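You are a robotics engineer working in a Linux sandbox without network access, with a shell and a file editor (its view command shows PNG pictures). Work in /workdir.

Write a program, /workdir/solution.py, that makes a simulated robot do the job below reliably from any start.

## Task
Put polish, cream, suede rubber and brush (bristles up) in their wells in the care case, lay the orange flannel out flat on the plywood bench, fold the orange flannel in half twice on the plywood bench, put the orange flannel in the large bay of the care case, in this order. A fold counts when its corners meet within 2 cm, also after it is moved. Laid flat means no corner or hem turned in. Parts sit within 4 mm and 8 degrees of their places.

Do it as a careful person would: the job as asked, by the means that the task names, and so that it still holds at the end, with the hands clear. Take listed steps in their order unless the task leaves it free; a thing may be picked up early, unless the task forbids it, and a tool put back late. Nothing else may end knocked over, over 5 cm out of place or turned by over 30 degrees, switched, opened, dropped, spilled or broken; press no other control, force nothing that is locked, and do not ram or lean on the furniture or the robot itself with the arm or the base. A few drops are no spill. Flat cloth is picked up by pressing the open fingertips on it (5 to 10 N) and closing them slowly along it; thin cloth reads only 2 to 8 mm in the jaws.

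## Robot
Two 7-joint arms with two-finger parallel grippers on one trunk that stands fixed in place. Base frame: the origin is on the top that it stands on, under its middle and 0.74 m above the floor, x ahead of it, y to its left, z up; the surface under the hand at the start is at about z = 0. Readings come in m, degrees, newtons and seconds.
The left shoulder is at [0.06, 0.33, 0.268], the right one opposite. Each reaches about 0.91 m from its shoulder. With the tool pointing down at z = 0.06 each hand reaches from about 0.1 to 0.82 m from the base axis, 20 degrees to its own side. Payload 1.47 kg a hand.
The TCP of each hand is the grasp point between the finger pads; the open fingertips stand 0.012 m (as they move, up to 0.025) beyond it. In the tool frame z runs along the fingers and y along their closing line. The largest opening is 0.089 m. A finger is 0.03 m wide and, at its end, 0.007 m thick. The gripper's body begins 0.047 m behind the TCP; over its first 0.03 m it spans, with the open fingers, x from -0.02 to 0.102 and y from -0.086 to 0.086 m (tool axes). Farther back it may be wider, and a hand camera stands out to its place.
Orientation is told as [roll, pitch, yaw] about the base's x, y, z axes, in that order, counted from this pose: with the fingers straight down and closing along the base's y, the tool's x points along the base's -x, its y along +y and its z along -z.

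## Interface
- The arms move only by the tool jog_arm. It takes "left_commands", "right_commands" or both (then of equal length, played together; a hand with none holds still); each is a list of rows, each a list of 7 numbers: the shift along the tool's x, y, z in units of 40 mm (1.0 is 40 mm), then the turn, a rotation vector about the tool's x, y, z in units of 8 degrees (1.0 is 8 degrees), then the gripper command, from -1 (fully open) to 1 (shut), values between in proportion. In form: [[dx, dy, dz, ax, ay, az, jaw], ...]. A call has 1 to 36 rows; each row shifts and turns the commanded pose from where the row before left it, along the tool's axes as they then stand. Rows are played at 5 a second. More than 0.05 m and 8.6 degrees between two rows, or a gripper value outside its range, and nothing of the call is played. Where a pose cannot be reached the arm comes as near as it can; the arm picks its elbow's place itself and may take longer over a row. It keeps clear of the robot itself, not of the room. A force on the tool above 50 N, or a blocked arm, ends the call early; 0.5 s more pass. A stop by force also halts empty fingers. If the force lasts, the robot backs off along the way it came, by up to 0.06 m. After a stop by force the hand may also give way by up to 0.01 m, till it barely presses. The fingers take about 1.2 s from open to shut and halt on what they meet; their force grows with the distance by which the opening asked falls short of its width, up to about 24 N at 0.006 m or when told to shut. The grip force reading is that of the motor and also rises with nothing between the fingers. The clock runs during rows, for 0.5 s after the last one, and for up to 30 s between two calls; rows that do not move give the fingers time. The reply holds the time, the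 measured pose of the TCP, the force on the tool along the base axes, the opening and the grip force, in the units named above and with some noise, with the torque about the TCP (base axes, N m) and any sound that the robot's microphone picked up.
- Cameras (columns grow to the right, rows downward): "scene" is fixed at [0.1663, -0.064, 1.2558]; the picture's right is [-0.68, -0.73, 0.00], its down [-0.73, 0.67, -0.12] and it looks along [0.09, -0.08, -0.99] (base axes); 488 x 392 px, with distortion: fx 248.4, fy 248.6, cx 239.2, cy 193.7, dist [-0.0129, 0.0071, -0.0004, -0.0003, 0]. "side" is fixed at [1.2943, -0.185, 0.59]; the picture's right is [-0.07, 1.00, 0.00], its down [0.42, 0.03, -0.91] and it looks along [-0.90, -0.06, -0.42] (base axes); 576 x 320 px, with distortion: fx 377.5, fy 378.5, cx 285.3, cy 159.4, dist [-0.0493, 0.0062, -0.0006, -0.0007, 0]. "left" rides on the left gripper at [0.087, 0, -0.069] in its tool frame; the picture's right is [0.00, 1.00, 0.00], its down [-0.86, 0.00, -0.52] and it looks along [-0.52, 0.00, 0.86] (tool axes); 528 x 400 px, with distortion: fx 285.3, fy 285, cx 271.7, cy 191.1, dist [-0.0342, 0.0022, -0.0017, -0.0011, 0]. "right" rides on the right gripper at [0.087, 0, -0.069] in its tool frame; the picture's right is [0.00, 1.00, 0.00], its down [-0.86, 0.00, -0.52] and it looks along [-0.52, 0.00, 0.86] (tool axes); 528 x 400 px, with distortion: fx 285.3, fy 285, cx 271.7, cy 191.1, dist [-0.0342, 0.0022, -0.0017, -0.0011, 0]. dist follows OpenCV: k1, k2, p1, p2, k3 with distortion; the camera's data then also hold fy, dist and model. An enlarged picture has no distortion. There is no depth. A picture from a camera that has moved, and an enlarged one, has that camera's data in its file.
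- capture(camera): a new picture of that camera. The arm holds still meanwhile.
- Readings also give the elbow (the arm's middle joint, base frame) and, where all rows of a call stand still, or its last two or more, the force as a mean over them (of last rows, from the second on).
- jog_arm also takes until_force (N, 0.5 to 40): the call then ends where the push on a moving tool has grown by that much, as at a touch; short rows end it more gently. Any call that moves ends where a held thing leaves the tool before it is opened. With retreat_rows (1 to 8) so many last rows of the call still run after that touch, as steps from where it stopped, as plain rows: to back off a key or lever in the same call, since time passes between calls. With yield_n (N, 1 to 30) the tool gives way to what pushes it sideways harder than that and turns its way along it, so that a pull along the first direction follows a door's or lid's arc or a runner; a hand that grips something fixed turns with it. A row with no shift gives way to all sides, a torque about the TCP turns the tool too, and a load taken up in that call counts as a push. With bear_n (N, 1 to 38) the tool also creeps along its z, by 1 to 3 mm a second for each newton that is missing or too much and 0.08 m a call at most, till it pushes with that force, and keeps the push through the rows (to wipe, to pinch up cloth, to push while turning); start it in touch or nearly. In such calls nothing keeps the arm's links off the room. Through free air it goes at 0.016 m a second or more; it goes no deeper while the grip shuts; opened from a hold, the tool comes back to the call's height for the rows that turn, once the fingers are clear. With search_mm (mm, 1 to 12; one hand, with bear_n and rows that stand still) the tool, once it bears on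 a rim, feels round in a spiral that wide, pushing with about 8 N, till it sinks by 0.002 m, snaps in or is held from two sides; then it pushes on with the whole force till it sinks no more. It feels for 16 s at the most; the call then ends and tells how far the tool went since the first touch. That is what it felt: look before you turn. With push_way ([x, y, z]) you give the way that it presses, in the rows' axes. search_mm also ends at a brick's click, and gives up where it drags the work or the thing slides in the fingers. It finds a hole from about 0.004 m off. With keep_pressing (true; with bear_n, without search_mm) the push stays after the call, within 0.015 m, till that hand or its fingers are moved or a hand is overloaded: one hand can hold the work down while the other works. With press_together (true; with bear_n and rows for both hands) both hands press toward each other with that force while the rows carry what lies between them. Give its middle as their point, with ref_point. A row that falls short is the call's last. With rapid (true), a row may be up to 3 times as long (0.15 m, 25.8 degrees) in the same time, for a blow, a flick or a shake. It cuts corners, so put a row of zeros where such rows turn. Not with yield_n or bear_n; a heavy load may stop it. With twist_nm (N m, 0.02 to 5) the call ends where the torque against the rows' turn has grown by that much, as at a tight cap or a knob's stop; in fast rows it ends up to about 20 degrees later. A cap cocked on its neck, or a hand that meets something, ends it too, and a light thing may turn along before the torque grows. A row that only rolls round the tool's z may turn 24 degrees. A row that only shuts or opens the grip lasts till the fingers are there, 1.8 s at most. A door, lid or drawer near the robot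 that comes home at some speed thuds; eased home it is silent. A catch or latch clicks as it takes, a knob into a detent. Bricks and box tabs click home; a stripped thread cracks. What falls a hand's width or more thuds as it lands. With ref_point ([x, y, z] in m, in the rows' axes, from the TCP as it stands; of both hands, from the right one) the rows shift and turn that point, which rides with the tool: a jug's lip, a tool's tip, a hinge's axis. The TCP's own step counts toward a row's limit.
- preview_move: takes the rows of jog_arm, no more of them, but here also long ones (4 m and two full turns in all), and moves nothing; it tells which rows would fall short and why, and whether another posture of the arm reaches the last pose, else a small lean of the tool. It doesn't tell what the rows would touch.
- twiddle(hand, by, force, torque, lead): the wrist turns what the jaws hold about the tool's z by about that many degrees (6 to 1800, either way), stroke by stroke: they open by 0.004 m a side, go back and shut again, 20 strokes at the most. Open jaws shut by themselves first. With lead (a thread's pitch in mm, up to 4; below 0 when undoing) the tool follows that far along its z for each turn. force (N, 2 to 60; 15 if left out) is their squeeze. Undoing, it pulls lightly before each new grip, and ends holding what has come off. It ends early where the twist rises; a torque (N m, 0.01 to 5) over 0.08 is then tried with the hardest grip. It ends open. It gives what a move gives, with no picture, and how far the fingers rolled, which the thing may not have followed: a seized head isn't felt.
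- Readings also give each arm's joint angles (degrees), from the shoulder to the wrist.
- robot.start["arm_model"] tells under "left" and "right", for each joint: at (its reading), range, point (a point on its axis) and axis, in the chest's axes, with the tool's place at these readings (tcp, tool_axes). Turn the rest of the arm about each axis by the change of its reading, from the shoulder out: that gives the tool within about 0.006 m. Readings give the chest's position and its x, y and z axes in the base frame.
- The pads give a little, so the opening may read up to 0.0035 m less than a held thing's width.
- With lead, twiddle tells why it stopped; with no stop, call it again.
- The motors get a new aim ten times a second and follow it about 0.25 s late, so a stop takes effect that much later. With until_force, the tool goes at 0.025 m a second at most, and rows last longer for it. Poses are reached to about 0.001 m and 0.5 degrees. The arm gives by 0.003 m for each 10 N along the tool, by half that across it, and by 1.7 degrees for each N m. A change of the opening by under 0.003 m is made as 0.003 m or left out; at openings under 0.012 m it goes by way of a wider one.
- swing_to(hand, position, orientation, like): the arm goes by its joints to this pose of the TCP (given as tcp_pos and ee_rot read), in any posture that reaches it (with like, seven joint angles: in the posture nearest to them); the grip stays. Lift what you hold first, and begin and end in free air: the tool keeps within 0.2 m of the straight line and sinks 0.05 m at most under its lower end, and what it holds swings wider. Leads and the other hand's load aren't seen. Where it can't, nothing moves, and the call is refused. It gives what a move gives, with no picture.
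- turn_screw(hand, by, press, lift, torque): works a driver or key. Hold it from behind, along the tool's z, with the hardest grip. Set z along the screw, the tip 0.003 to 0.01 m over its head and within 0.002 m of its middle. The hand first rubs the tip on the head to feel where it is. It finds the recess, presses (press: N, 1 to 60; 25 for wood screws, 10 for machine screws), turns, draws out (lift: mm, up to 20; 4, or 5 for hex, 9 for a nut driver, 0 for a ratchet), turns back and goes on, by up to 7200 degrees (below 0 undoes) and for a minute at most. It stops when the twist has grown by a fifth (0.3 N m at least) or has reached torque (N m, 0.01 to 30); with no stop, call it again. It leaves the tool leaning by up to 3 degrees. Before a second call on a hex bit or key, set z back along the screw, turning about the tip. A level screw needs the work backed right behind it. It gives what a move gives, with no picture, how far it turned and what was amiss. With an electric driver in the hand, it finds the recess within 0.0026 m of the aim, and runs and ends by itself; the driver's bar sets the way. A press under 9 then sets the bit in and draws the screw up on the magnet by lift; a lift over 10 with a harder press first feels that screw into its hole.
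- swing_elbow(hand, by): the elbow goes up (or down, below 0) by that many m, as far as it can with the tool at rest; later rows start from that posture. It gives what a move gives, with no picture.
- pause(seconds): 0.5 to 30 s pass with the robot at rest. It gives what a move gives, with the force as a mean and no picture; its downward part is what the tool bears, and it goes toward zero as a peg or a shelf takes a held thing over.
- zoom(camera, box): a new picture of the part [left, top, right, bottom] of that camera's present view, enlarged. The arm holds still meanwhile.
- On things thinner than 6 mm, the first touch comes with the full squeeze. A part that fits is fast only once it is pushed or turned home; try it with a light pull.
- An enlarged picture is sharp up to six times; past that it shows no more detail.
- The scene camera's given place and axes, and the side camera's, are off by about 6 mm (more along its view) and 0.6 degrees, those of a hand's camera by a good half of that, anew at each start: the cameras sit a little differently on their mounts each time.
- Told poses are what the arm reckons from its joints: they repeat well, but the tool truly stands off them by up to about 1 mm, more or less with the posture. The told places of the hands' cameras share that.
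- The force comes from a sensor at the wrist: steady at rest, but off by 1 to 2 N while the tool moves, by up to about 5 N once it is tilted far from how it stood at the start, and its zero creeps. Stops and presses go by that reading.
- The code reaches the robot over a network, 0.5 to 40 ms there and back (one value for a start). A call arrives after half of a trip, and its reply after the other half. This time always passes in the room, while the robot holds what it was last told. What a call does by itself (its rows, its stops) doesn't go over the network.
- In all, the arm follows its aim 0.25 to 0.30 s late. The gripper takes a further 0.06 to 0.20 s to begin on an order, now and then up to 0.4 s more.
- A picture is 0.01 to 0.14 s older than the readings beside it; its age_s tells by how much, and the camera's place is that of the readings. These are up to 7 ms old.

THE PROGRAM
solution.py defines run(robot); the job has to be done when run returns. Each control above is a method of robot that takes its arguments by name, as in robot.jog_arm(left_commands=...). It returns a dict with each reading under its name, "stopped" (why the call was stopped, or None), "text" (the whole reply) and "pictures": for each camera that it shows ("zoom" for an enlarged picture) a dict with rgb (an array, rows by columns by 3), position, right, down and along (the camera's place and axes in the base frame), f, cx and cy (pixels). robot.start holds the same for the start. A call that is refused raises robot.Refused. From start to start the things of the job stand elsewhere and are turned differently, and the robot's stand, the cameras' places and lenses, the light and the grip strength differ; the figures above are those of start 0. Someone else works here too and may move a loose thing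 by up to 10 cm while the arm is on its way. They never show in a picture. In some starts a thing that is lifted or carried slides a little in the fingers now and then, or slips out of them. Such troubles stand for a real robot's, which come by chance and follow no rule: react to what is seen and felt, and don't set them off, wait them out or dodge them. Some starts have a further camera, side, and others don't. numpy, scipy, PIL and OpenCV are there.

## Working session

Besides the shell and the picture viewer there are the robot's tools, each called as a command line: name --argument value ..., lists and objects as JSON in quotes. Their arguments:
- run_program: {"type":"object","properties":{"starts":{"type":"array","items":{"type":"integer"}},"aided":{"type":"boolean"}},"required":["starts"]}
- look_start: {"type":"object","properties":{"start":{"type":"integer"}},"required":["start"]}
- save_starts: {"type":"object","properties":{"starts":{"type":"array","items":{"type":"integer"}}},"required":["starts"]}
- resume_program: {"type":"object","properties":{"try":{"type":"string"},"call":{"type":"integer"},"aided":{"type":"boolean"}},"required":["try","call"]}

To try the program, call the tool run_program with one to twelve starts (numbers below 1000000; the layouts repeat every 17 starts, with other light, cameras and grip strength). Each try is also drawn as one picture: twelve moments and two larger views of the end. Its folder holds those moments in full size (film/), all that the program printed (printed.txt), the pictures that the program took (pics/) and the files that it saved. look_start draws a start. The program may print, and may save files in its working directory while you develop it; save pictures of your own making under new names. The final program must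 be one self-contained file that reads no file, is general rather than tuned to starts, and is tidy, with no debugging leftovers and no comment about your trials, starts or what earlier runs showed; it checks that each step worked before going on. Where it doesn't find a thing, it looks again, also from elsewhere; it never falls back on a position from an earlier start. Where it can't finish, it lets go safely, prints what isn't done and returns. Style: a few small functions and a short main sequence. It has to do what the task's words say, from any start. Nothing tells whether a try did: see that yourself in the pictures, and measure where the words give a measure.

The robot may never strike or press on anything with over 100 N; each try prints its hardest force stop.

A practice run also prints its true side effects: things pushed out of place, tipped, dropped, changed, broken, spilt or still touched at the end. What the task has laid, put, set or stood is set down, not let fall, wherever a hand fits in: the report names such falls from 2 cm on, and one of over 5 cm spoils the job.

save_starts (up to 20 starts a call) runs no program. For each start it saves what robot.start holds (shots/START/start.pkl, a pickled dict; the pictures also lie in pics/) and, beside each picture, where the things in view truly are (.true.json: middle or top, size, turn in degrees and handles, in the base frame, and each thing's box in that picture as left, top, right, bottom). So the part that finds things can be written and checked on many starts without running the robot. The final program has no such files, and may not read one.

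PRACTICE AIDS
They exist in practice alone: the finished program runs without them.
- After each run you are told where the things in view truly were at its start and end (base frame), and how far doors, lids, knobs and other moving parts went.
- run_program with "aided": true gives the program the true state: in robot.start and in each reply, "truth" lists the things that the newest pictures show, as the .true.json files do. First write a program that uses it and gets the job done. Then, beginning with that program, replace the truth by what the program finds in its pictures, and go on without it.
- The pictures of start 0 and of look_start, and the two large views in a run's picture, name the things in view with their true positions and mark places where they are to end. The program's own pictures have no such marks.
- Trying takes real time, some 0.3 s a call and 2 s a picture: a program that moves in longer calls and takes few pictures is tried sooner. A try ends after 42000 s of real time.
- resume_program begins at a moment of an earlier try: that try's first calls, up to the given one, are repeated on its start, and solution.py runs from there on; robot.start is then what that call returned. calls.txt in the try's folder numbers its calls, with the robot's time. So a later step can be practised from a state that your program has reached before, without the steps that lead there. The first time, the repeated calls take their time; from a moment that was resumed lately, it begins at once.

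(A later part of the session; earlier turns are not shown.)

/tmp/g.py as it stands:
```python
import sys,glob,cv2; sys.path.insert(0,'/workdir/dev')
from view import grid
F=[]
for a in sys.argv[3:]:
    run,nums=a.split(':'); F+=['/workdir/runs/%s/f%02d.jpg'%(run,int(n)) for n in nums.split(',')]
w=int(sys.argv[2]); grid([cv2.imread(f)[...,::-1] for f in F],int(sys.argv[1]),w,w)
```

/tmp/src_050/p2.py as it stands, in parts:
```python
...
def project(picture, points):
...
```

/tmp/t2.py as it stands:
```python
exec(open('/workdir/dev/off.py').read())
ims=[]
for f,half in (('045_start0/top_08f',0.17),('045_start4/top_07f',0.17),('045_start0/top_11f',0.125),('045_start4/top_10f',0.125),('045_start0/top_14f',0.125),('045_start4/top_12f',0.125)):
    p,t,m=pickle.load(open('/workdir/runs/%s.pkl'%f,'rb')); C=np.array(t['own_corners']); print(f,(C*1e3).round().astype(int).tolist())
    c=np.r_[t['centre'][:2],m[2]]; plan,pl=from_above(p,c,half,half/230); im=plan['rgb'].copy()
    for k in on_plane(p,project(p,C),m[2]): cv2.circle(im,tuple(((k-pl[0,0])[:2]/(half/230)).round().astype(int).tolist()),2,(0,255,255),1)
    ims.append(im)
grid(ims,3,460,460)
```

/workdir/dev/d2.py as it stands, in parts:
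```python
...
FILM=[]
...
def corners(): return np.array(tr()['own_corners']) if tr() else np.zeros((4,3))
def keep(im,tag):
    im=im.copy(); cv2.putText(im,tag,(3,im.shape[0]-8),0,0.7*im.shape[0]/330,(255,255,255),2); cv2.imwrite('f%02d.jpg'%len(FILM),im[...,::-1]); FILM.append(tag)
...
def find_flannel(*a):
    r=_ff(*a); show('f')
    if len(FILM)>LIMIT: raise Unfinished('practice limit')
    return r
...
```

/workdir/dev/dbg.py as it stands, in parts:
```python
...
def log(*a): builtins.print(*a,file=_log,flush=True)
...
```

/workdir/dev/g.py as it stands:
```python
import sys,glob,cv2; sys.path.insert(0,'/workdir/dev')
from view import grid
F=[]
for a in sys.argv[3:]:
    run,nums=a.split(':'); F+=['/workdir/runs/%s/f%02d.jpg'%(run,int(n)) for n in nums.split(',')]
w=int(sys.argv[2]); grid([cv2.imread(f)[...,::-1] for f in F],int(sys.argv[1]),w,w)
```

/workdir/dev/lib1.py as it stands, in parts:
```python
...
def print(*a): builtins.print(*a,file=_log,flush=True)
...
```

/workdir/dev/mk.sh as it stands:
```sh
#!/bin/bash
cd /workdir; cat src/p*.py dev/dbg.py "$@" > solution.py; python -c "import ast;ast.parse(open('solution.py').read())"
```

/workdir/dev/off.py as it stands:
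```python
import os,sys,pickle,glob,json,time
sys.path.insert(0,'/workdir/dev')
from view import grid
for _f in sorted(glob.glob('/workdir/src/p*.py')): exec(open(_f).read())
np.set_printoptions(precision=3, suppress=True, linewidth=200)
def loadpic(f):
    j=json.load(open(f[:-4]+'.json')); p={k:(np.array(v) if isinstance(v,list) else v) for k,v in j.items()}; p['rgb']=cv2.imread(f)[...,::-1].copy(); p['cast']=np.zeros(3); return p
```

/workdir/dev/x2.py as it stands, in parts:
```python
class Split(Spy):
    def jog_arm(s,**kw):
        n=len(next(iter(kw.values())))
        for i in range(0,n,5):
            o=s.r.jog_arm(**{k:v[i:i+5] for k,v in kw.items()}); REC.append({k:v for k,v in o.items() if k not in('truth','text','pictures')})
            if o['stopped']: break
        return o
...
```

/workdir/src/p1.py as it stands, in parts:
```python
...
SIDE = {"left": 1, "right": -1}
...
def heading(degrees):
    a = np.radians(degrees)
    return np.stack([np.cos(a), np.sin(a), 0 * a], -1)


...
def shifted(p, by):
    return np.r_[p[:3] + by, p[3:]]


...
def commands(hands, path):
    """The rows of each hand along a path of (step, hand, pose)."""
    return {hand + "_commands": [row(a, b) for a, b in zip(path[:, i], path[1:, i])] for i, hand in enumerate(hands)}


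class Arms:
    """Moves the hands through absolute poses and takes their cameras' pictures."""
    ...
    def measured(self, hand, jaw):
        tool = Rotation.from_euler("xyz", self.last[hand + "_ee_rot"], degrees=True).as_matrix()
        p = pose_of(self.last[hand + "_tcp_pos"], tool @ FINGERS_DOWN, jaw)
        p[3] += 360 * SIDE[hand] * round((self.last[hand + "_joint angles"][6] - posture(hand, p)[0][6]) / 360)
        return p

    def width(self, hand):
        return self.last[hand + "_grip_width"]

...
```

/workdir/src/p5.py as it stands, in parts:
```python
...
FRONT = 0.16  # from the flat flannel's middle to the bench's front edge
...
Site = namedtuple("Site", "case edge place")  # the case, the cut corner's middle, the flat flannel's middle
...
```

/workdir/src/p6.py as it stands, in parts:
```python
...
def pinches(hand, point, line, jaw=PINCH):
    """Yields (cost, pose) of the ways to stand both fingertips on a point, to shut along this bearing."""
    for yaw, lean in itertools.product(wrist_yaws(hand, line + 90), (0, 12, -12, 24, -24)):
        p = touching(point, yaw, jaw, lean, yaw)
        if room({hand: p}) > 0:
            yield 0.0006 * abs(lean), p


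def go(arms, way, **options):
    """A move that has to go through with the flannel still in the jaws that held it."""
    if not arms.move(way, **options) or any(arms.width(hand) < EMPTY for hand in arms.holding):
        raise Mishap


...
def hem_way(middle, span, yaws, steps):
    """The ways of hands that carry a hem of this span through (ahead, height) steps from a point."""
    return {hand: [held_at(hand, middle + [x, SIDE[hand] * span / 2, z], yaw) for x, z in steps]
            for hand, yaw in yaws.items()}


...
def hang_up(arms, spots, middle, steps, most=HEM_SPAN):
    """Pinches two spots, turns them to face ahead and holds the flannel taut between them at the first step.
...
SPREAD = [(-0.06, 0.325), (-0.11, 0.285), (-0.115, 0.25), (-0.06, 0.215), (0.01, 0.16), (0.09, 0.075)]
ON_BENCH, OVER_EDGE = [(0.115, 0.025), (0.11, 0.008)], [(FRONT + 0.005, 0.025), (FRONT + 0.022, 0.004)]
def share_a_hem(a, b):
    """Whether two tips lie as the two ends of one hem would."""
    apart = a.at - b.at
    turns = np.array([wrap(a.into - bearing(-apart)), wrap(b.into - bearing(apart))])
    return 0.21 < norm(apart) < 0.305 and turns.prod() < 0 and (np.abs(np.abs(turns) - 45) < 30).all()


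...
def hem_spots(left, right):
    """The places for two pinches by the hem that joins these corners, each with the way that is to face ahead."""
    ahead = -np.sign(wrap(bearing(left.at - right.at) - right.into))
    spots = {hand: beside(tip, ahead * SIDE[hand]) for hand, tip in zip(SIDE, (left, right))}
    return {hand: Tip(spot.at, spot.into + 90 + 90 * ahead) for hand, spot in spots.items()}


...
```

View /workdir/runs/052_start11/film.png

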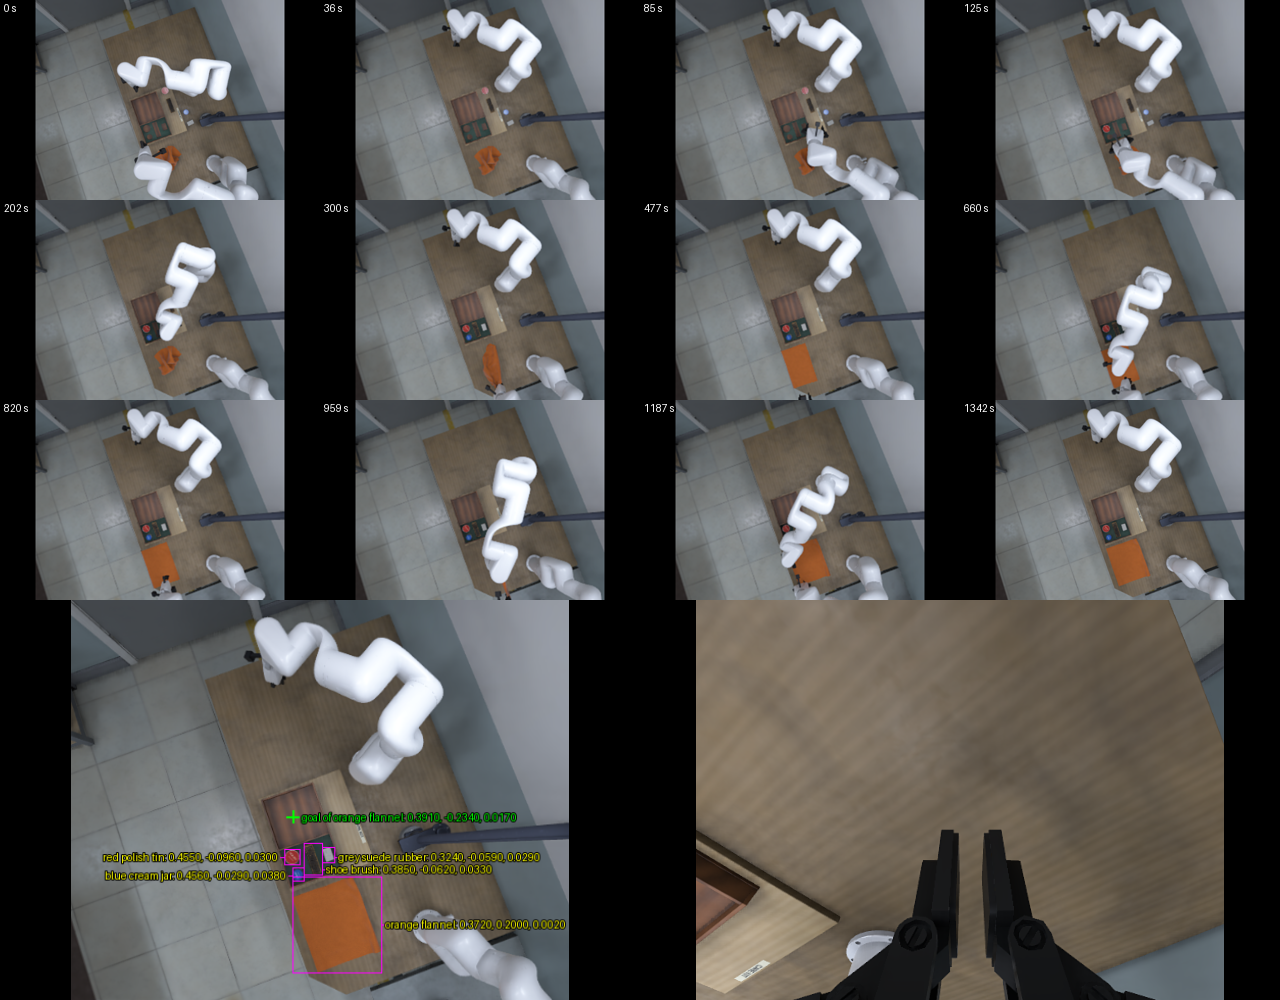

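```bash
cd /workdir; cat dev/t2.py; grep '^site' runs/052_start11/log.txt; sed -n 1,5p runs/052_start11/calls.txt | cut -c1-200; awk 'NR>1' runs/052_start11/calls.txt | grep -n -E ' (50[0-9]|51[0-2])\.[0-9]' | cut -c1-160 | head -20; cat dev/view.py
```

```text
CAL={0:(np.array([0.442,-0.059,0.126]),{'left':np.array([0.0082,-0.008,0]),'right':np.array([0.0381,0.0171,0])},{'left':np.array([0.003,-0.0002,0.0034,0.1904,0.1148,0.2243]),'right':np.array([0.001,-0.0013,0.0007,0.0499,0.0023,-0.0436])})}
def snap(arms,tag,at,half=0.17,cam='side'):
    whole=arms.robot.capture(camera=cam)['pictures'][cam] if cam not in SN else SN[cam]; SN[cam]=whole
    c=project(whole,np.array(at,float)); r=whole['f']*half/((np.array(at)-whole['position'])@whole['along']); H,W=whole['rgb'].shape[:2]
    box=[int(max(0,c[0]-r)),int(max(0,c[1]-r*0.75)),int(min(W,c[0]+r)),int(min(H,c[1]+r*0.75))]
    keep(arms.robot.zoom(camera=cam,box=box)['pictures']['zoom']['rgb'],tag); log(tag,(corners()*1000).round().astype(int).tolist(),[arms.width(h) for h in SIDE])
SN={}
HALF=FLANNEL/2-PINCH/2
LAY=[(-0.1,HALF+0.03),(-0.1,HALF+0.008),(-0.03,HALF-0.025),(0.025,HALF-0.07),(0.07,0.025),(0.1,0.008)]
def fold_once(arms,site,flannel):
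    (x,y,yaw),_=rectangle(flannel.outline); yaw=wrap(yaw,90)
    options={hand:[(cost,[raised(p,0.08),p,raised(p,0.05),*hem_way(site.place,0.26,{hand:p[3]-yaw},LAY)[hand]])
                   for cost,p in pinches(hand,[x,y,0]+side*(FLANNEL/2-MARGIN)*heading(yaw+90),yaw)] for hand,side in SIDE.items()}
    ways=begin(arms,options); log('mid err',(1000*(np.array([x,y,0])-corners().mean(0))).round(1),{h:w[1] for h,w in ways.items()})
    pinch(arms,{hand:way[1] for hand,way in ways.items()},PLEAT)
    yaws={hand:way[-1][3] for hand,way in ways.items()}
    span=norm(fingertips(arms.at['left'])-fingertips(arms.at['right']))-0.001
    go(arms,hem_way(site.place,span,yaws,[(-0.02,HALF+0.02),LAY[0]]),step=0.02,rest=3)
    hung=stretch(arms,span),yaws
    snap(arms,'hung',site.place+[-0.1,0,0.08],0.22)
    go(arms,hem_way(site.place,*hung,LAY[1:3]),step=0.01)
    snap(arms,'touch',site.place+[-0.03,0,0.08],0.22)
    go(arms,hem_way(site.place,*hung,LAY[3:]),step=0.01,rest=2)
    snap(arms,'laid',site.place+[0.05,0,0.03],0.22)
    pin(arms,0); unpin(arms,0)
def run(robot):
    arms=Arms(robot); case,arms.cast,arms.mount=CAL[0]
    site=Site(case,np.array([0.5425,0.4075,0]),np.array([0.437,0.195,0]))
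    f=find_flannel(arms,case,site.place); fold_once(arms,site,f); find_flannel(arms,case,site.place+[0.04,0,0]); log((corners()*1000).round())
site [ 0.393 -0.061 -0.258] edge err out/along [1.8 8.2] front err 1.2 cast {'left': array([-0.0213, -0.0616,  0.    ]), 'right': array([-0.0184, -0.0547,  0.    ])} mount {'left': array([-0.0009, -0.0013,  0.0082,  0.1003, -0.0232,  0.0737]), 'right': array([-0.0007, -0.0018,  0.0004, -0.0557,  0.0492,  0.0341])}
1 4.2 s swing_to
2 5.7 s swing_to
3 5.7 s capture
4 7.0 s swing_to
5 7.0 s zoom
321:322 500.8 s pause
322:323 501.8 s jog_arm
323:324 504.9 s swing_to
324:325 508.0 s swing_to
325:326 508.0 s preview_move
326:327 508.7 s jog_arm
327:328 508.8 s zoom
import numpy as np, cv2
def grid(ims,cols=3,w=528,h=400,out='/tmp/m.png',labels=None):
    rows=(len(ims)+cols-1)//cols; W=np.zeros((rows*h,cols*w,3),np.uint8)
    for k,i in enumerate(ims):
        if i.ndim==2: i=np.dstack([i]*3)
        i=np.clip(i,0,255).astype(np.uint8); s=min(w/i.shape[1],h/i.shape[0]); i=cv2.resize(i,(int(i.shape[1]*s),int(i.shape[0]*s)),interpolation=cv2.INTER_AREA if s<1 else cv2.INTER_LINEAR)
        if labels: cv2.putText(i,str(labels[k]),(3,14),0,0.45,(255,255,0),1)
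        W[k//cols*h:k//cols*h+i.shape[0],k%cols*w:k%cols*w+i.shape[1]]=i
    cv2.imwrite(out,W[...,::-1])
```

```bash
cd /workdir; cat > dev/rs.py <<'E'
# rs.py RUN_startN VIEW : writes /tmp/cal.py and prints the call to resume at
import sys,re
run,view=sys.argv[1],sys.argv[2]
L=open(f'/workdir/runs/{run}/log.txt').read()
s=re.search(r'^site \[(.*?)\] edge err out/along \[(.*?)\] front err (\S+) cast (.*) mount (.*)$',L,re.M)
case=[float(x) for x in s[1].split()]; e=[float(x)/1000 for x in s[2].split()]
open('/tmp/cal.py','w').write(f'''
def setup(robot):
    array=np.array; arms=Arms(robot); case=array({case}); arms.cast={s[4]}; arms.mount={s[5]}
    c=array([min((0.392,0.442),key=lambda x:abs(x-case[0])),min((-0.16,-0.21),key=lambda y:abs(y+0.1-case[1])),0])
    edge=c+[0.1005,0.5675,0]+{e[0]}*heading(45)+{e[1]}*heading(135); front=c[0]+0.155+{float(s[3])/1000}
    return arms,Site(case,edge,array([front-FRONT,max(edge[1]-0.212,case[1]+0.24),0]))
SN={{}}
def snap(arms,tag,at,half=0.22,cam='side'):
    whole=arms.robot.capture(camera=cam)['pictures'][cam] if cam not in SN else SN[cam]; SN[cam]=whole
    c=project(whole,np.array(at,float)); r=whole['f']*half/((np.array(at)-whole['position'])@whole['along']); H,W=whole['rgb'].shape[:2]
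    box=[int(max(0,c[0]-r)),int(max(0,c[1]-r)),int(min(W,c[0]+r)),int(min(H,c[1]+r))]
    keep(arms.robot.zoom(camera=cam,box=box)['pictures']['zoom']['rgb'],'%d %s'%(len(FILM),tag)); log('  snap',len(FILM)-1,tag,(corners()*1000).round().astype(int).tolist(),[arms.width(h) for h in SIDE])
''')
t=float(re.search(r'^#%s \w t(\d+)'%view,L,re.M)[1])
C=[l.split() for l in open(f'/workdir/runs/{run}/calls.txt')]
print([ (c[0],c[1]) for c in C if c[3]=='zoom' and abs(float(c[1])-t)<1])
E
python dev/rs.py 052_start11 6
cat > dev/t4.py <<'E'
def shake(arms,by,times=3):
    hands=sorted(arms.holding)
    way={h:[q for _ in range(times) for q in (shifted(arms.at[h],by),arms.at[h])] for h in hands}
    path=np.array([[arms.at[h] for h in hands]]+[[way[h][i] for h in hands] for i in range(2*times)]+[[arms.at[h] for h in hands]]*4)
    arms.last=arms.robot.jog_arm(**commands(hands,path),rapid=True); log('   shake',by,arms.last['stopped'])
    for h in hands: arms.at[h]=arms.measured(h,0)
def run(robot):
    arms,site=setup(robot)
    f=find_flannel(arms,site.case,site.place)
    corners_=sorted((tip for tip in f.tips if tip.doubt<10),key=lambda tip:-tip.at[1])
    pairs=[(a,b) for a,b in itertools.combinations(corners_,2) if share_a_hem(a,b) and a.at[1]-b.at[1]>0.1]
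    pair=max(pairs,key=lambda p:p[0].at[0]+p[1].at[0])
    hung=hang_up(arms,hem_spots(*pair),site.place,SPREAD+OVER_EDGE)
    at=site.place+[-0.06,0,0.18]
    snap(arms,'hung',at)
    shake(arms,np.array([0,0,0.06])); snap(arms,'z60',at)
    shake(arms,np.array([0.1,0,0])); snap(arms,'x100',at)
    shake(arms,np.array([0,0,0.12])); snap(arms,'z120',at)
    for k in range(1,5):
        go(arms,hem_way(site.place,*hung,SPREAD[k:k+1]),step=0.018); snap(arms,'s%d'%k,at)
    go(arms,hem_way(site.place,*hung,SPREAD[5:]+ON_BENCH),step=0.018); snap(arms,'end',at)
E
dev/mk.sh dev/d2.py /tmp/cal.py dev/t4.py
```

```text
[('328', '508.8')]
```

resume_program --try "052_start11" --call 328 --aided true

```text
start 11: the program ran to its end; ended at 562 s after 35 calls; force stops 0; side effects: care flannel is still touched; picture: runs/053_start11/film.png
truly, at the start (base frame, m): red polish tin middle [0.222, -0.315, 0.025], turned 90.0 degrees; blue cream jar middle [0.13, -0.108, 0.021], turned -84.0 degrees; shoe brush middle [0.222, -0.195, 0.028], turned 90.0 degrees; grey suede rubber middle [0.125, -0.019, 0.012], turned 5.0 degrees; orange flannel middle [0.381, 0.199, 0.017], its own corners [[0.472, 0.214, 0.001], [0.364, 0.272, 0.002], [0.271, 0.184, 0.001], [0.473, 0.125, 0.003]], 32% lying open; plywood bench top [0.152, -0.21, 0.0], turned 90.0 degrees; large bay of the care case top [0.392, -0.232, 0.017], turned 90.0 degrees; wooden care case middle [0.392, -0.16, 0.027], turned 90.0 degrees; care kit board middle [0.337, -0.16, 0.006], turned 90.0 degrees
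truly, at the end (base frame, m): red polish tin middle [0.455, -0.096, 0.03], turned 112.0 degrees; blue cream jar middle [0.456, -0.029, 0.038], turned -85.0 degrees; shoe brush middle [0.385, -0.062, 0.033], turned 89.0 degrees; grey suede rubber middle [0.324, -0.059, 0.029], turned 89.0 degrees; orange flannel middle [0.398, 0.204, 0.004], its own corners [[0.284, 0.355, 0.001], [0.312, 0.059, 0.001], [0.51, 0.059, 0.002], [0.519, 0.337, 0.001]], 81% lying open; plywood bench top [0.152, -0.21, 0.0], turned 90.0 degrees; large bay of the care case top [0.391, -0.234, 0.017], turned 89.0 degrees; wooden care case middle [0.392, -0.161, 0.027], turned 89.0 degrees; care kit board middle [0.337, -0.16, 0.006], turned 90.0 degrees
```

```bash
cd /workdir; cat runs/053_start11/log.txt | cut -c1-220; python dev/g.py 5 320 053_start11:0,1,2,3,4,5,6,7,8,9
```

```text
#0 f t510 [308, 257] dent 11 r10 s87 [] open 0.84 g [208, 222] z [1, 1, 2, 1]
  POSTURE left [0.49 0.32 0.14] [  1.   0.   0. 133.   0.  47. -89.] [17.7, 0.4, -16.4, 133.0, 0.3, 46.6, -89.1]
   pinch l=1.4 r=1.1 [2.3, 2.3]
  snap 1 hung [[332, 355, 77], [335, 62, 73], [337, 55, 313], [332, 340, 304]] [0.0023, 0.0023]
   shake [0.   0.   0.06] None
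  snap 2 z60 [[321, 355, 76], [332, 61, 74], [338, 55, 313], [332, 341, 304]] [0.0023, 0.0023]
   shake [0.1 0.  0. ] None
  snap 3 x100 [[359, 357, 78], [345, 66, 75], [338, 57, 314], [331, 341, 304]] [0.0023, 0.0023]
   shake [0.   0.   0.12] None
  snap 4 z120 [[320, 356, 75], [325, 61, 74], [338, 57, 314], [331, 341, 304]] [0.0023, 0.0023]
  snap 5 s1 [[256, 358, 37], [267, 63, 33], [286, 58, 273], [276, 341, 263]] [0.0023, 0.0023]
  snap 6 s2 [[263, 359, 3], [272, 65, 1], [281, 59, 238], [271, 342, 229]] [0.0023, 0.0023]
  snap 7 s3 [[263, 356, 1], [302, 61, 1], [337, 58, 203], [330, 341, 194]] [0.0023, 0.0023]
  snap 8 s4 [[277, 354, 1], [303, 59, 1], [408, 58, 148], [407, 341, 141]] [0.0023, 0.0023]
  snap 9 end [[284, 355, 1], [312, 59, 1], [510, 59, 2], [519, 337, 1]] [0.0023, 0.0023]
```

View /tmp/m.png

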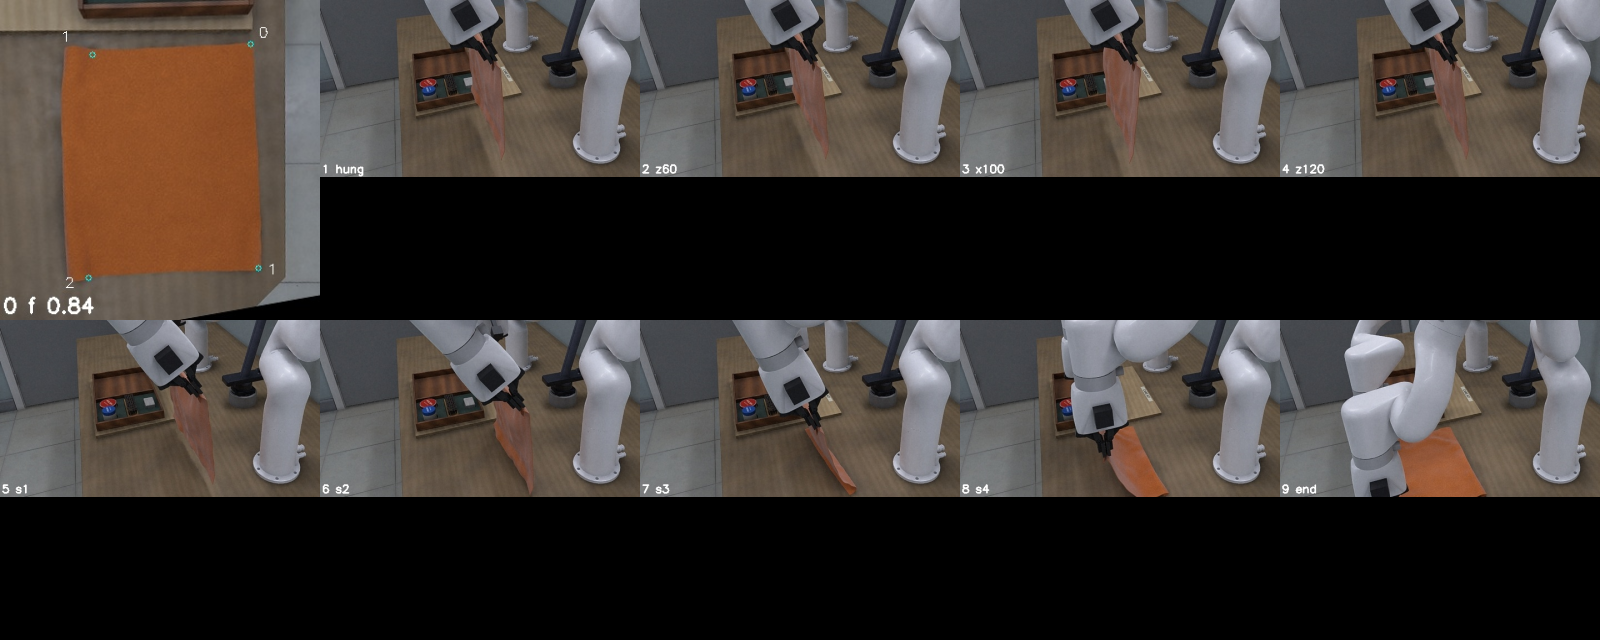

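```bash
cd /workdir; cat > dev/t4.py <<'E'
def run(robot):
    arms,site=setup(robot)
    f=find_flannel(arms,site.case,site.place)
    corners_=sorted((tip for tip in f.tips if tip.doubt<10),key=lambda tip:-tip.at[1])
    pairs=[(a,b) for a,b in itertools.combinations(corners_,2) if share_a_hem(a,b) and a.at[1]-b.at[1]>0.1]
    pair=max(pairs,key=lambda p:p[0].at[0]+p[1].at[0])
    hung=hang_up(arms,hem_spots(*pair),site.place,SPREAD+OVER_EDGE)
    at=site.place+[-0.05,0.15,0.04]
    for name,step,way in (('taut',0.018,[(-0.125,0.265),(-0.05,0.235),(0.01,0.2),(0.07,0.15),(0.13,0.08)]),
                     ('fast',0.045,[(-0.125,0.275),(-0.05,0.235),(0.01,0.2),(0.07,0.15),(0.13,0.08)]),
                     ('base',0.018,[(-0.115,0.265),(-0.115,0.25),(-0.06,0.215),(0.01,0.16),(0.09,0.075)])):
        go(arms,hem_way(site.place,*hung,[(-0.06,0.3),way[0]]),step=0.018,rest=8); snap(arms,name+' hung',at,0.12)
        if name!='fast':
            go(arms,hem_way(site.place,*hung,way[1:2]),step=step); snap(arms,name+' 1',at,0.12)
            go(arms,hem_way(site.place,*hung,way[2:3]),step=step); snap(arms,name+' 2',at,0.12)
            go(arms,hem_way(site.place,*hung,way[3:]),step=step); snap(arms,name+' 3',at,0.12)
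        else:
            go(arms,hem_way(site.place,*hung,way[1:]),step=step); snap(arms,name+' 3',at,0.12)
        go(arms,hem_way(site.place,*hung,[(0.0,0.22)]),step=0.025)
E
dev/mk.sh dev/d2.py /tmp/cal.py dev/t4.py; python dev/g.py 6 260 052_start3:0,1,2,3,4,5,6,7,8,9,10,12,16,17,19,24 052_start15:0,1,2,3,5,6,9,10,11,13,14,18,19,27
```

```text
(no output)
```

resume_program --try "052_start11" --call 328 --aided true

```text
start 11: the program ran to its end; ended at 580 s after 41 calls; force stops 0; side effects: care flannel is still touched; picture: runs/054_start11/film.png
truly, at the start (base frame, m): red polish tin middle [0.222, -0.315, 0.025], turned 90.0 degrees; blue cream jar middle [0.13, -0.108, 0.021], turned -84.0 degrees; shoe brush middle [0.222, -0.195, 0.028], turned 90.0 degrees; grey suede rubber middle [0.125, -0.019, 0.012], turned 5.0 degrees; orange flannel middle [0.381, 0.199, 0.017], its own corners [[0.472, 0.214, 0.001], [0.364, 0.272, 0.002], [0.271, 0.184, 0.001], [0.473, 0.125, 0.003]], 32% lying open; plywood bench top [0.152, -0.21, 0.0], turned 90.0 degrees; large bay of the care case top [0.392, -0.232, 0.017], turned 90.0 degrees; wooden care case middle [0.392, -0.16, 0.027], turned 90.0 degrees; care kit board middle [0.337, -0.16, 0.006], turned 90.0 degrees
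truly, at the end (base frame, m): red polish tin middle [0.455, -0.096, 0.03], turned 112.0 degrees; blue cream jar middle [0.456, -0.029, 0.038], turned -85.0 degrees; shoe brush middle [0.385, -0.062, 0.033], turned 89.0 degrees; grey suede rubber middle [0.324, -0.059, 0.029], turned 89.0 degrees; orange flannel middle [0.373, 0.205, 0.113], its own corners [[0.36, 0.356, 0.001], [0.378, 0.062, 0.001], [0.395, 0.057, 0.207], [0.396, 0.338, 0.2]], 22% lying open; plywood bench top [0.152, -0.21, 0.0], turned 90.0 degrees; large bay of the care case top [0.391, -0.234, 0.017], turned 89.0 degrees; wooden care case middle [0.392, -0.161, 0.027], turned 89.0 degrees; care kit board middle [0.337, -0.16, 0.006], turned 90.0 degrees
```

View /tmp/m.png

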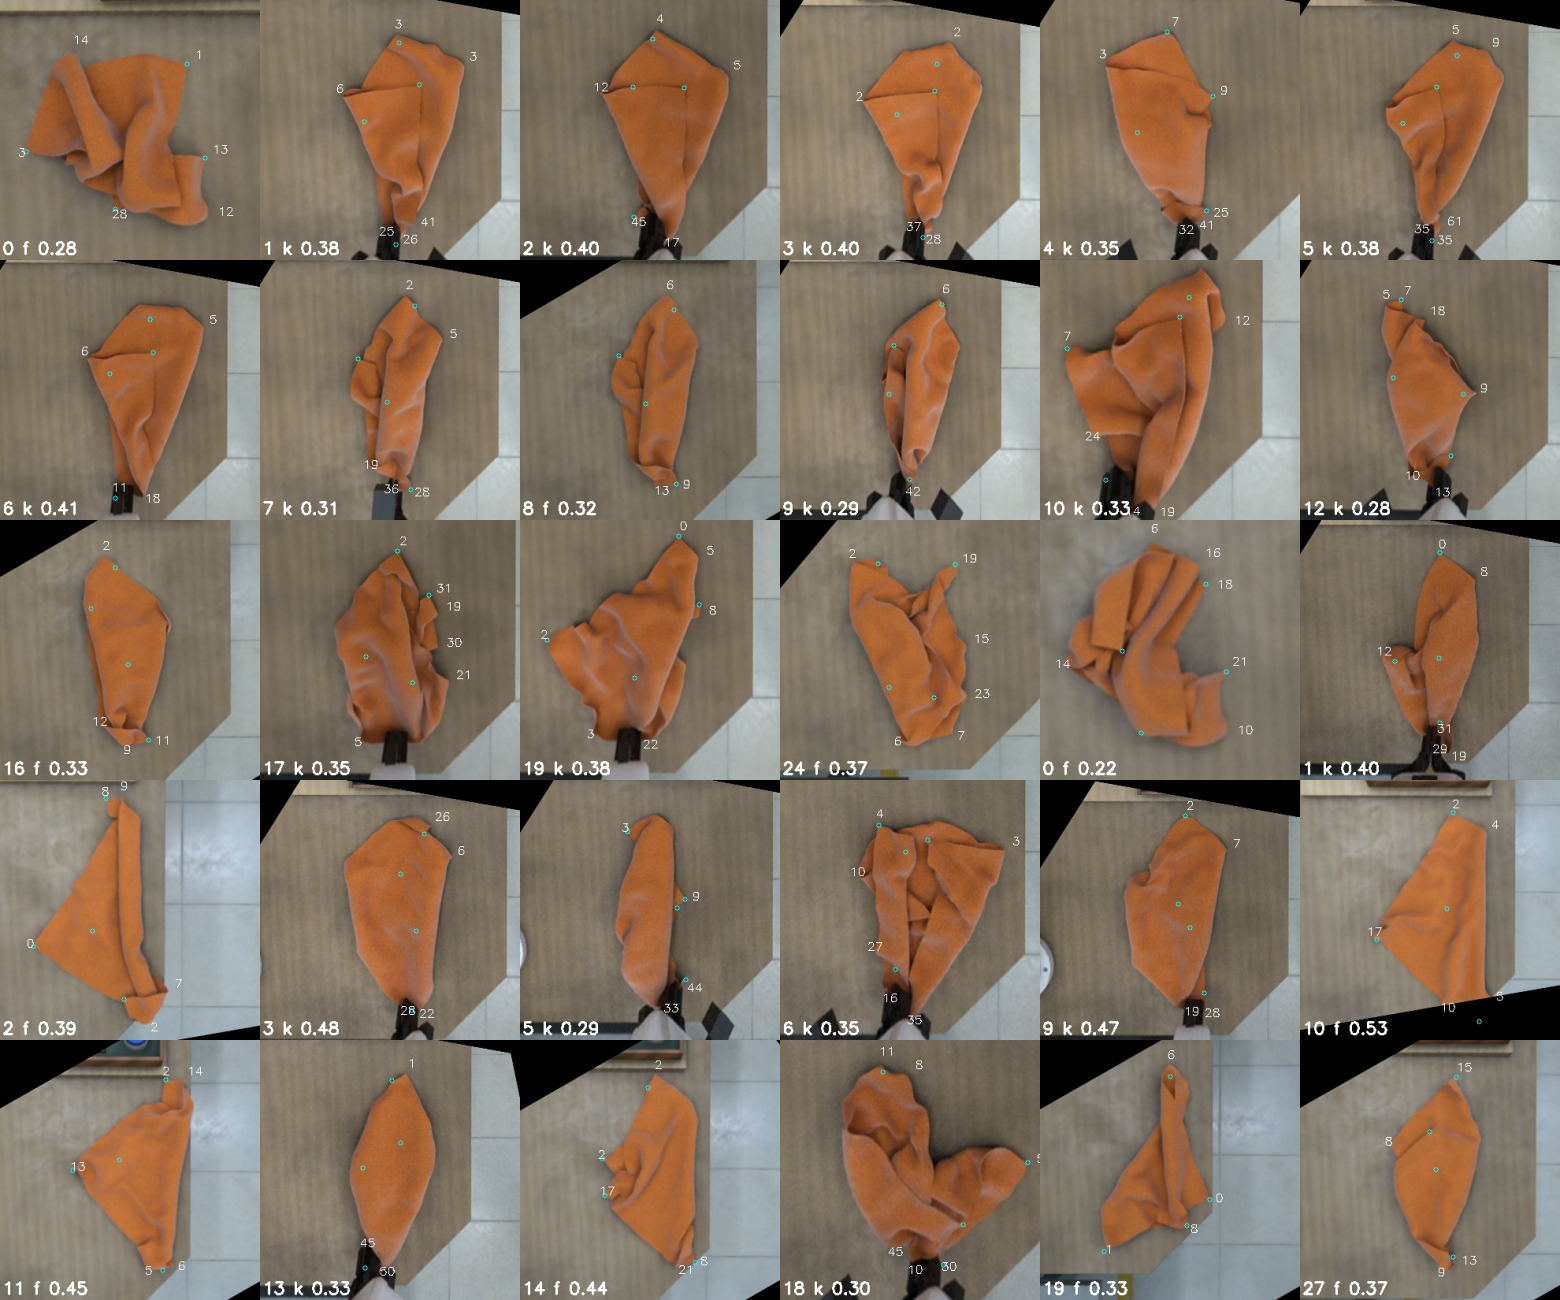

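```bash
cd /workdir; cat runs/054_start11/log.txt | cut -c1-220; python dev/g.py 5 320 054_start11:1,2,3,4,5,6,7,8,9,10
```

```text
#0 f t510 [308, 257] dent 11 r10 s87 [] open 0.84 g [208, 222] z [1, 1, 2, 1]
  POSTURE left [0.49 0.32 0.14] [  1.   0.   0. 133.   0.  47. -90.] [17.1, 0.3, -15.9, 133.0, 0.1, 46.8, -90.1]
   pinch l=1.4 r=1.1 [2.3, 2.9]
  snap 1 taut hung [[264, 358, 19], [268, 64, 13], [273, 57, 253], [264, 337, 242]] [0.0023, 0.0029]
  snap 2 taut 1 [[301, 354, 1], [292, 64, 1], [348, 56, 222], [343, 337, 213]] [0.0023, 0.0029]
  snap 3 taut 2 [[300, 355, 1], [291, 62, 4], [407, 56, 187], [405, 337, 178]] [0.0023, 0.0029]
  snap 4 taut 3 [[301, 355, 1], [299, 61, 5], [527, 57, 67], [528, 338, 60]] [0.0023, 0.0029]
  snap 5 fast hung [[266, 359, 29], [271, 65, 22], [273, 56, 262], [264, 338, 253]] [0.0023, 0.0029]
  snap 6 fast 3 [[299, 354, 1], [300, 60, 5], [528, 57, 69], [530, 338, 62]] [0.0023, 0.0029]
  snap 7 base hung [[274, 359, 19], [279, 64, 13], [284, 57, 253], [275, 337, 243]] [0.0023, 0.0029]
  snap 8 base 1 [[268, 359, 4], [271, 65, 1], [282, 57, 237], [274, 337, 228]] [0.0023, 0.0029]
  snap 9 base 2 [[275, 355, 1], [303, 61, 1], [338, 56, 203], [332, 337, 192]] [0.0023, 0.0029]
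  snap 10 base 3 [[313, 354, 2], [312, 59, 1], [487, 57, 63], [490, 337, 56]] [0.0023, 0.0029]
```

View /tmp/m.png

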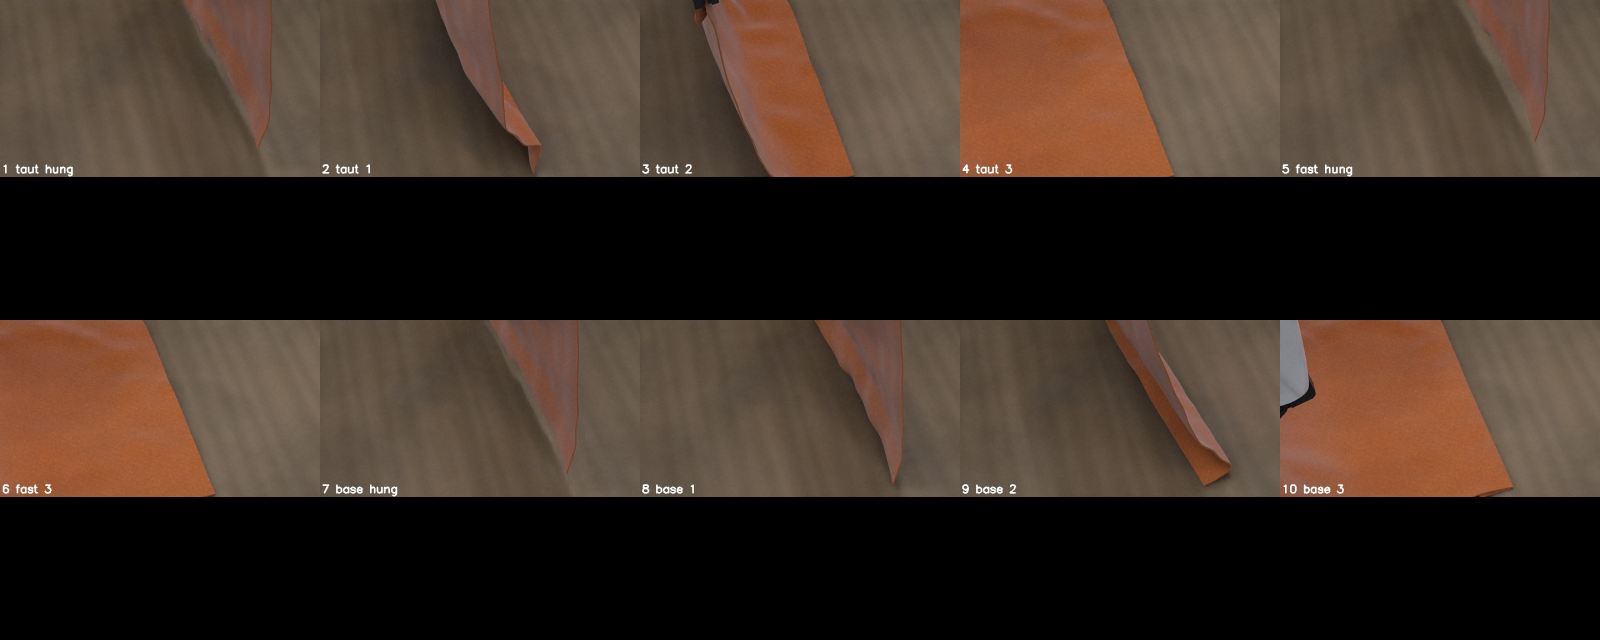

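```bash
cd /workdir; cat dev/off.py | head -20; cat > /tmp/r.py <<'E'
exec(open('/workdir/dev/off.py').read())
print('right hand: share of 8 pinch directions possible (any lean) / upright')
for y in (0.32,0.28,0.24,0.20,0.16,0.12):
    print('%.2f'%y,end=': ')
    for x in (0.2,0.25,0.3,0.35,0.4,0.45,0.5,0.55):
        r=[list(pinches('right',np.array([x,y,0]),a)) for a in range(0,180,23)]
        print('%.2f %d/%d'%(x,sum(bool(q) for q in r),sum(any(c==0 for c,_ in q) for q in r)),end='  ')
    print()
E
python /tmp/r.py; grep -h -c 'no plan' runs/052_*/log.txt; grep -h 'SHORT' runs/052_start{13,6}/log.txt | cut -c1-250
```

```text
import os,sys,pickle,glob,json,time
sys.path.insert(0,'/workdir/dev')
from view import grid
for _f in sorted(glob.glob('/workdir/src/p*.py')): exec(open(_f).read())
np.set_printoptions(precision=3, suppress=True, linewidth=200)
def loadpic(f):
    j=json.load(open(f[:-4]+'.json')); p={k:(np.array(v) if isinstance(v,list) else v) for k,v in j.items()}; p['rgb']=cv2.imread(f)[...,::-1].copy(); p['cast']=np.zeros(3); return p
right hand: share of 8 pinch directions possible (any lean) / upright
0.32: 0.20 8/8  0.25 8/8  0.30 8/8  0.35 8/8  0.40 7/0  0.45 6/0  0.50 4/0  0.55 0/0  
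0.28: 0.20 8/8  0.25 8/8  0.30 8/8  0.35 8/8  0.40 8/8  0.45 8/0  0.50 6/0  0.55 4/0  
0.24: 0.20 8/8  0.25 8/8  0.30 8/8  0.35 8/8  0.40 8/8  0.45 8/8  0.50 8/0  0.55 6/0  
0.20: 0.20 8/8  0.25 8/8  0.30 8/8  0.35 8/8  0.40 8/8  0.45 8/8  0.50 8/8  0.55 7/0  
0.16: 0.20 8/8  0.25 8/8  0.30 8/8  0.35 8/8  0.40 8/8  0.45 8/8  0.50 8/8  0.55 8/8  
0.12: 0.20 8/8  0.25 8/8  0.30 8/8  0.35 8/8  0.40 8/8  0.45 8/8  0.50 8/8  0.55 8/8  
0
1
0
0
0
1
3
3
0
0
0
0
  SHORT t 392.8 left [ 0.6006  0.3156  0.1    89.8008 -0.301  -0.299   0.04  ] [-0.0005  0.0081 -0.0009  0.5975  0.8038 -0.0976  0.    ] [-17.2, 23.1, 19.6, 110.6, -10.9, 47.6, -81.3] [0.0, -0.1, 0.0] 
  SHORT t 392.8 right [  0.5989   0.065    0.0989 -90.      -0.       0.2      0.04  ] [ 0.0017 -0.0085 -0.0045 -0.3028 -0.7979  0.2042  0.    ] [40.9, 47.7, -8.2, 69.3, 6.2, 64.2, -57.2] [0.0, 0.2, -0.2] 
  SHORT t 1445.4 right [   0.4757    0.0612    0.0619 -255.7993    0.0993   -0.8001    0.    ] [-0.003  -0.0021 -0.0066 -0.0004 -0.3656  0.6295  0.    ] [43.5, 31.0, -0.1, 104.5, -0.4, 44.5, 119.5] [-0.8, 0.0, -1.2] 
  SHORT t 1578.8 right [  0.4963   0.0868   0.0612 -88.6013   0.3121  -0.4925   0.    ] [-0.0021 -0.0019 -0.0067  0.0013 -0.3097  0.3926  0.    ] [41.6, 36.8, 2.5, 95.0, -2.1, 48.3, -46.4] [-0.6, 0.3, -1.2] 
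  SHORT t 1659.5 right [  0.5006   0.1017   0.0614 -85.4018   0.3552  -0.6737   0.    ] [-0.002  -0.0023 -0.0072  0.0018 -0.3311  0.3747  0.    ] [42.4, 39.1, 2.5, 91.2, -2.3, 49.6, -48.7] [-1.0, 0.7, -1.2] 
  SHORT t 1745.1 right [  0.5086   0.0842   0.0614 -85.201    0.6146  -0.1491   0.    ] [-0.0022 -0.0019 -0.0069  0.0017 -0.2328  0.3819  0.    ] [40.4, 38.0, 2.7, 92.9, -1.6, 49.0, -51.3] [-1.5, 0.6, -1.0] 
```

```bash
cd /workdir; python dev/g.py 7 220 052_start0:1,2 052_start1:1,2 052_start11:1,2 052_start13:1 052_start14:1,2,3,4,5,6 052_start4:1,2 052_start7:1 052_start9:1,2,3 052_start6:1,2,3,4,6,7 052_start2:1,2,3,4,6,7,8,9,10,22
```

```text
(no output)
```

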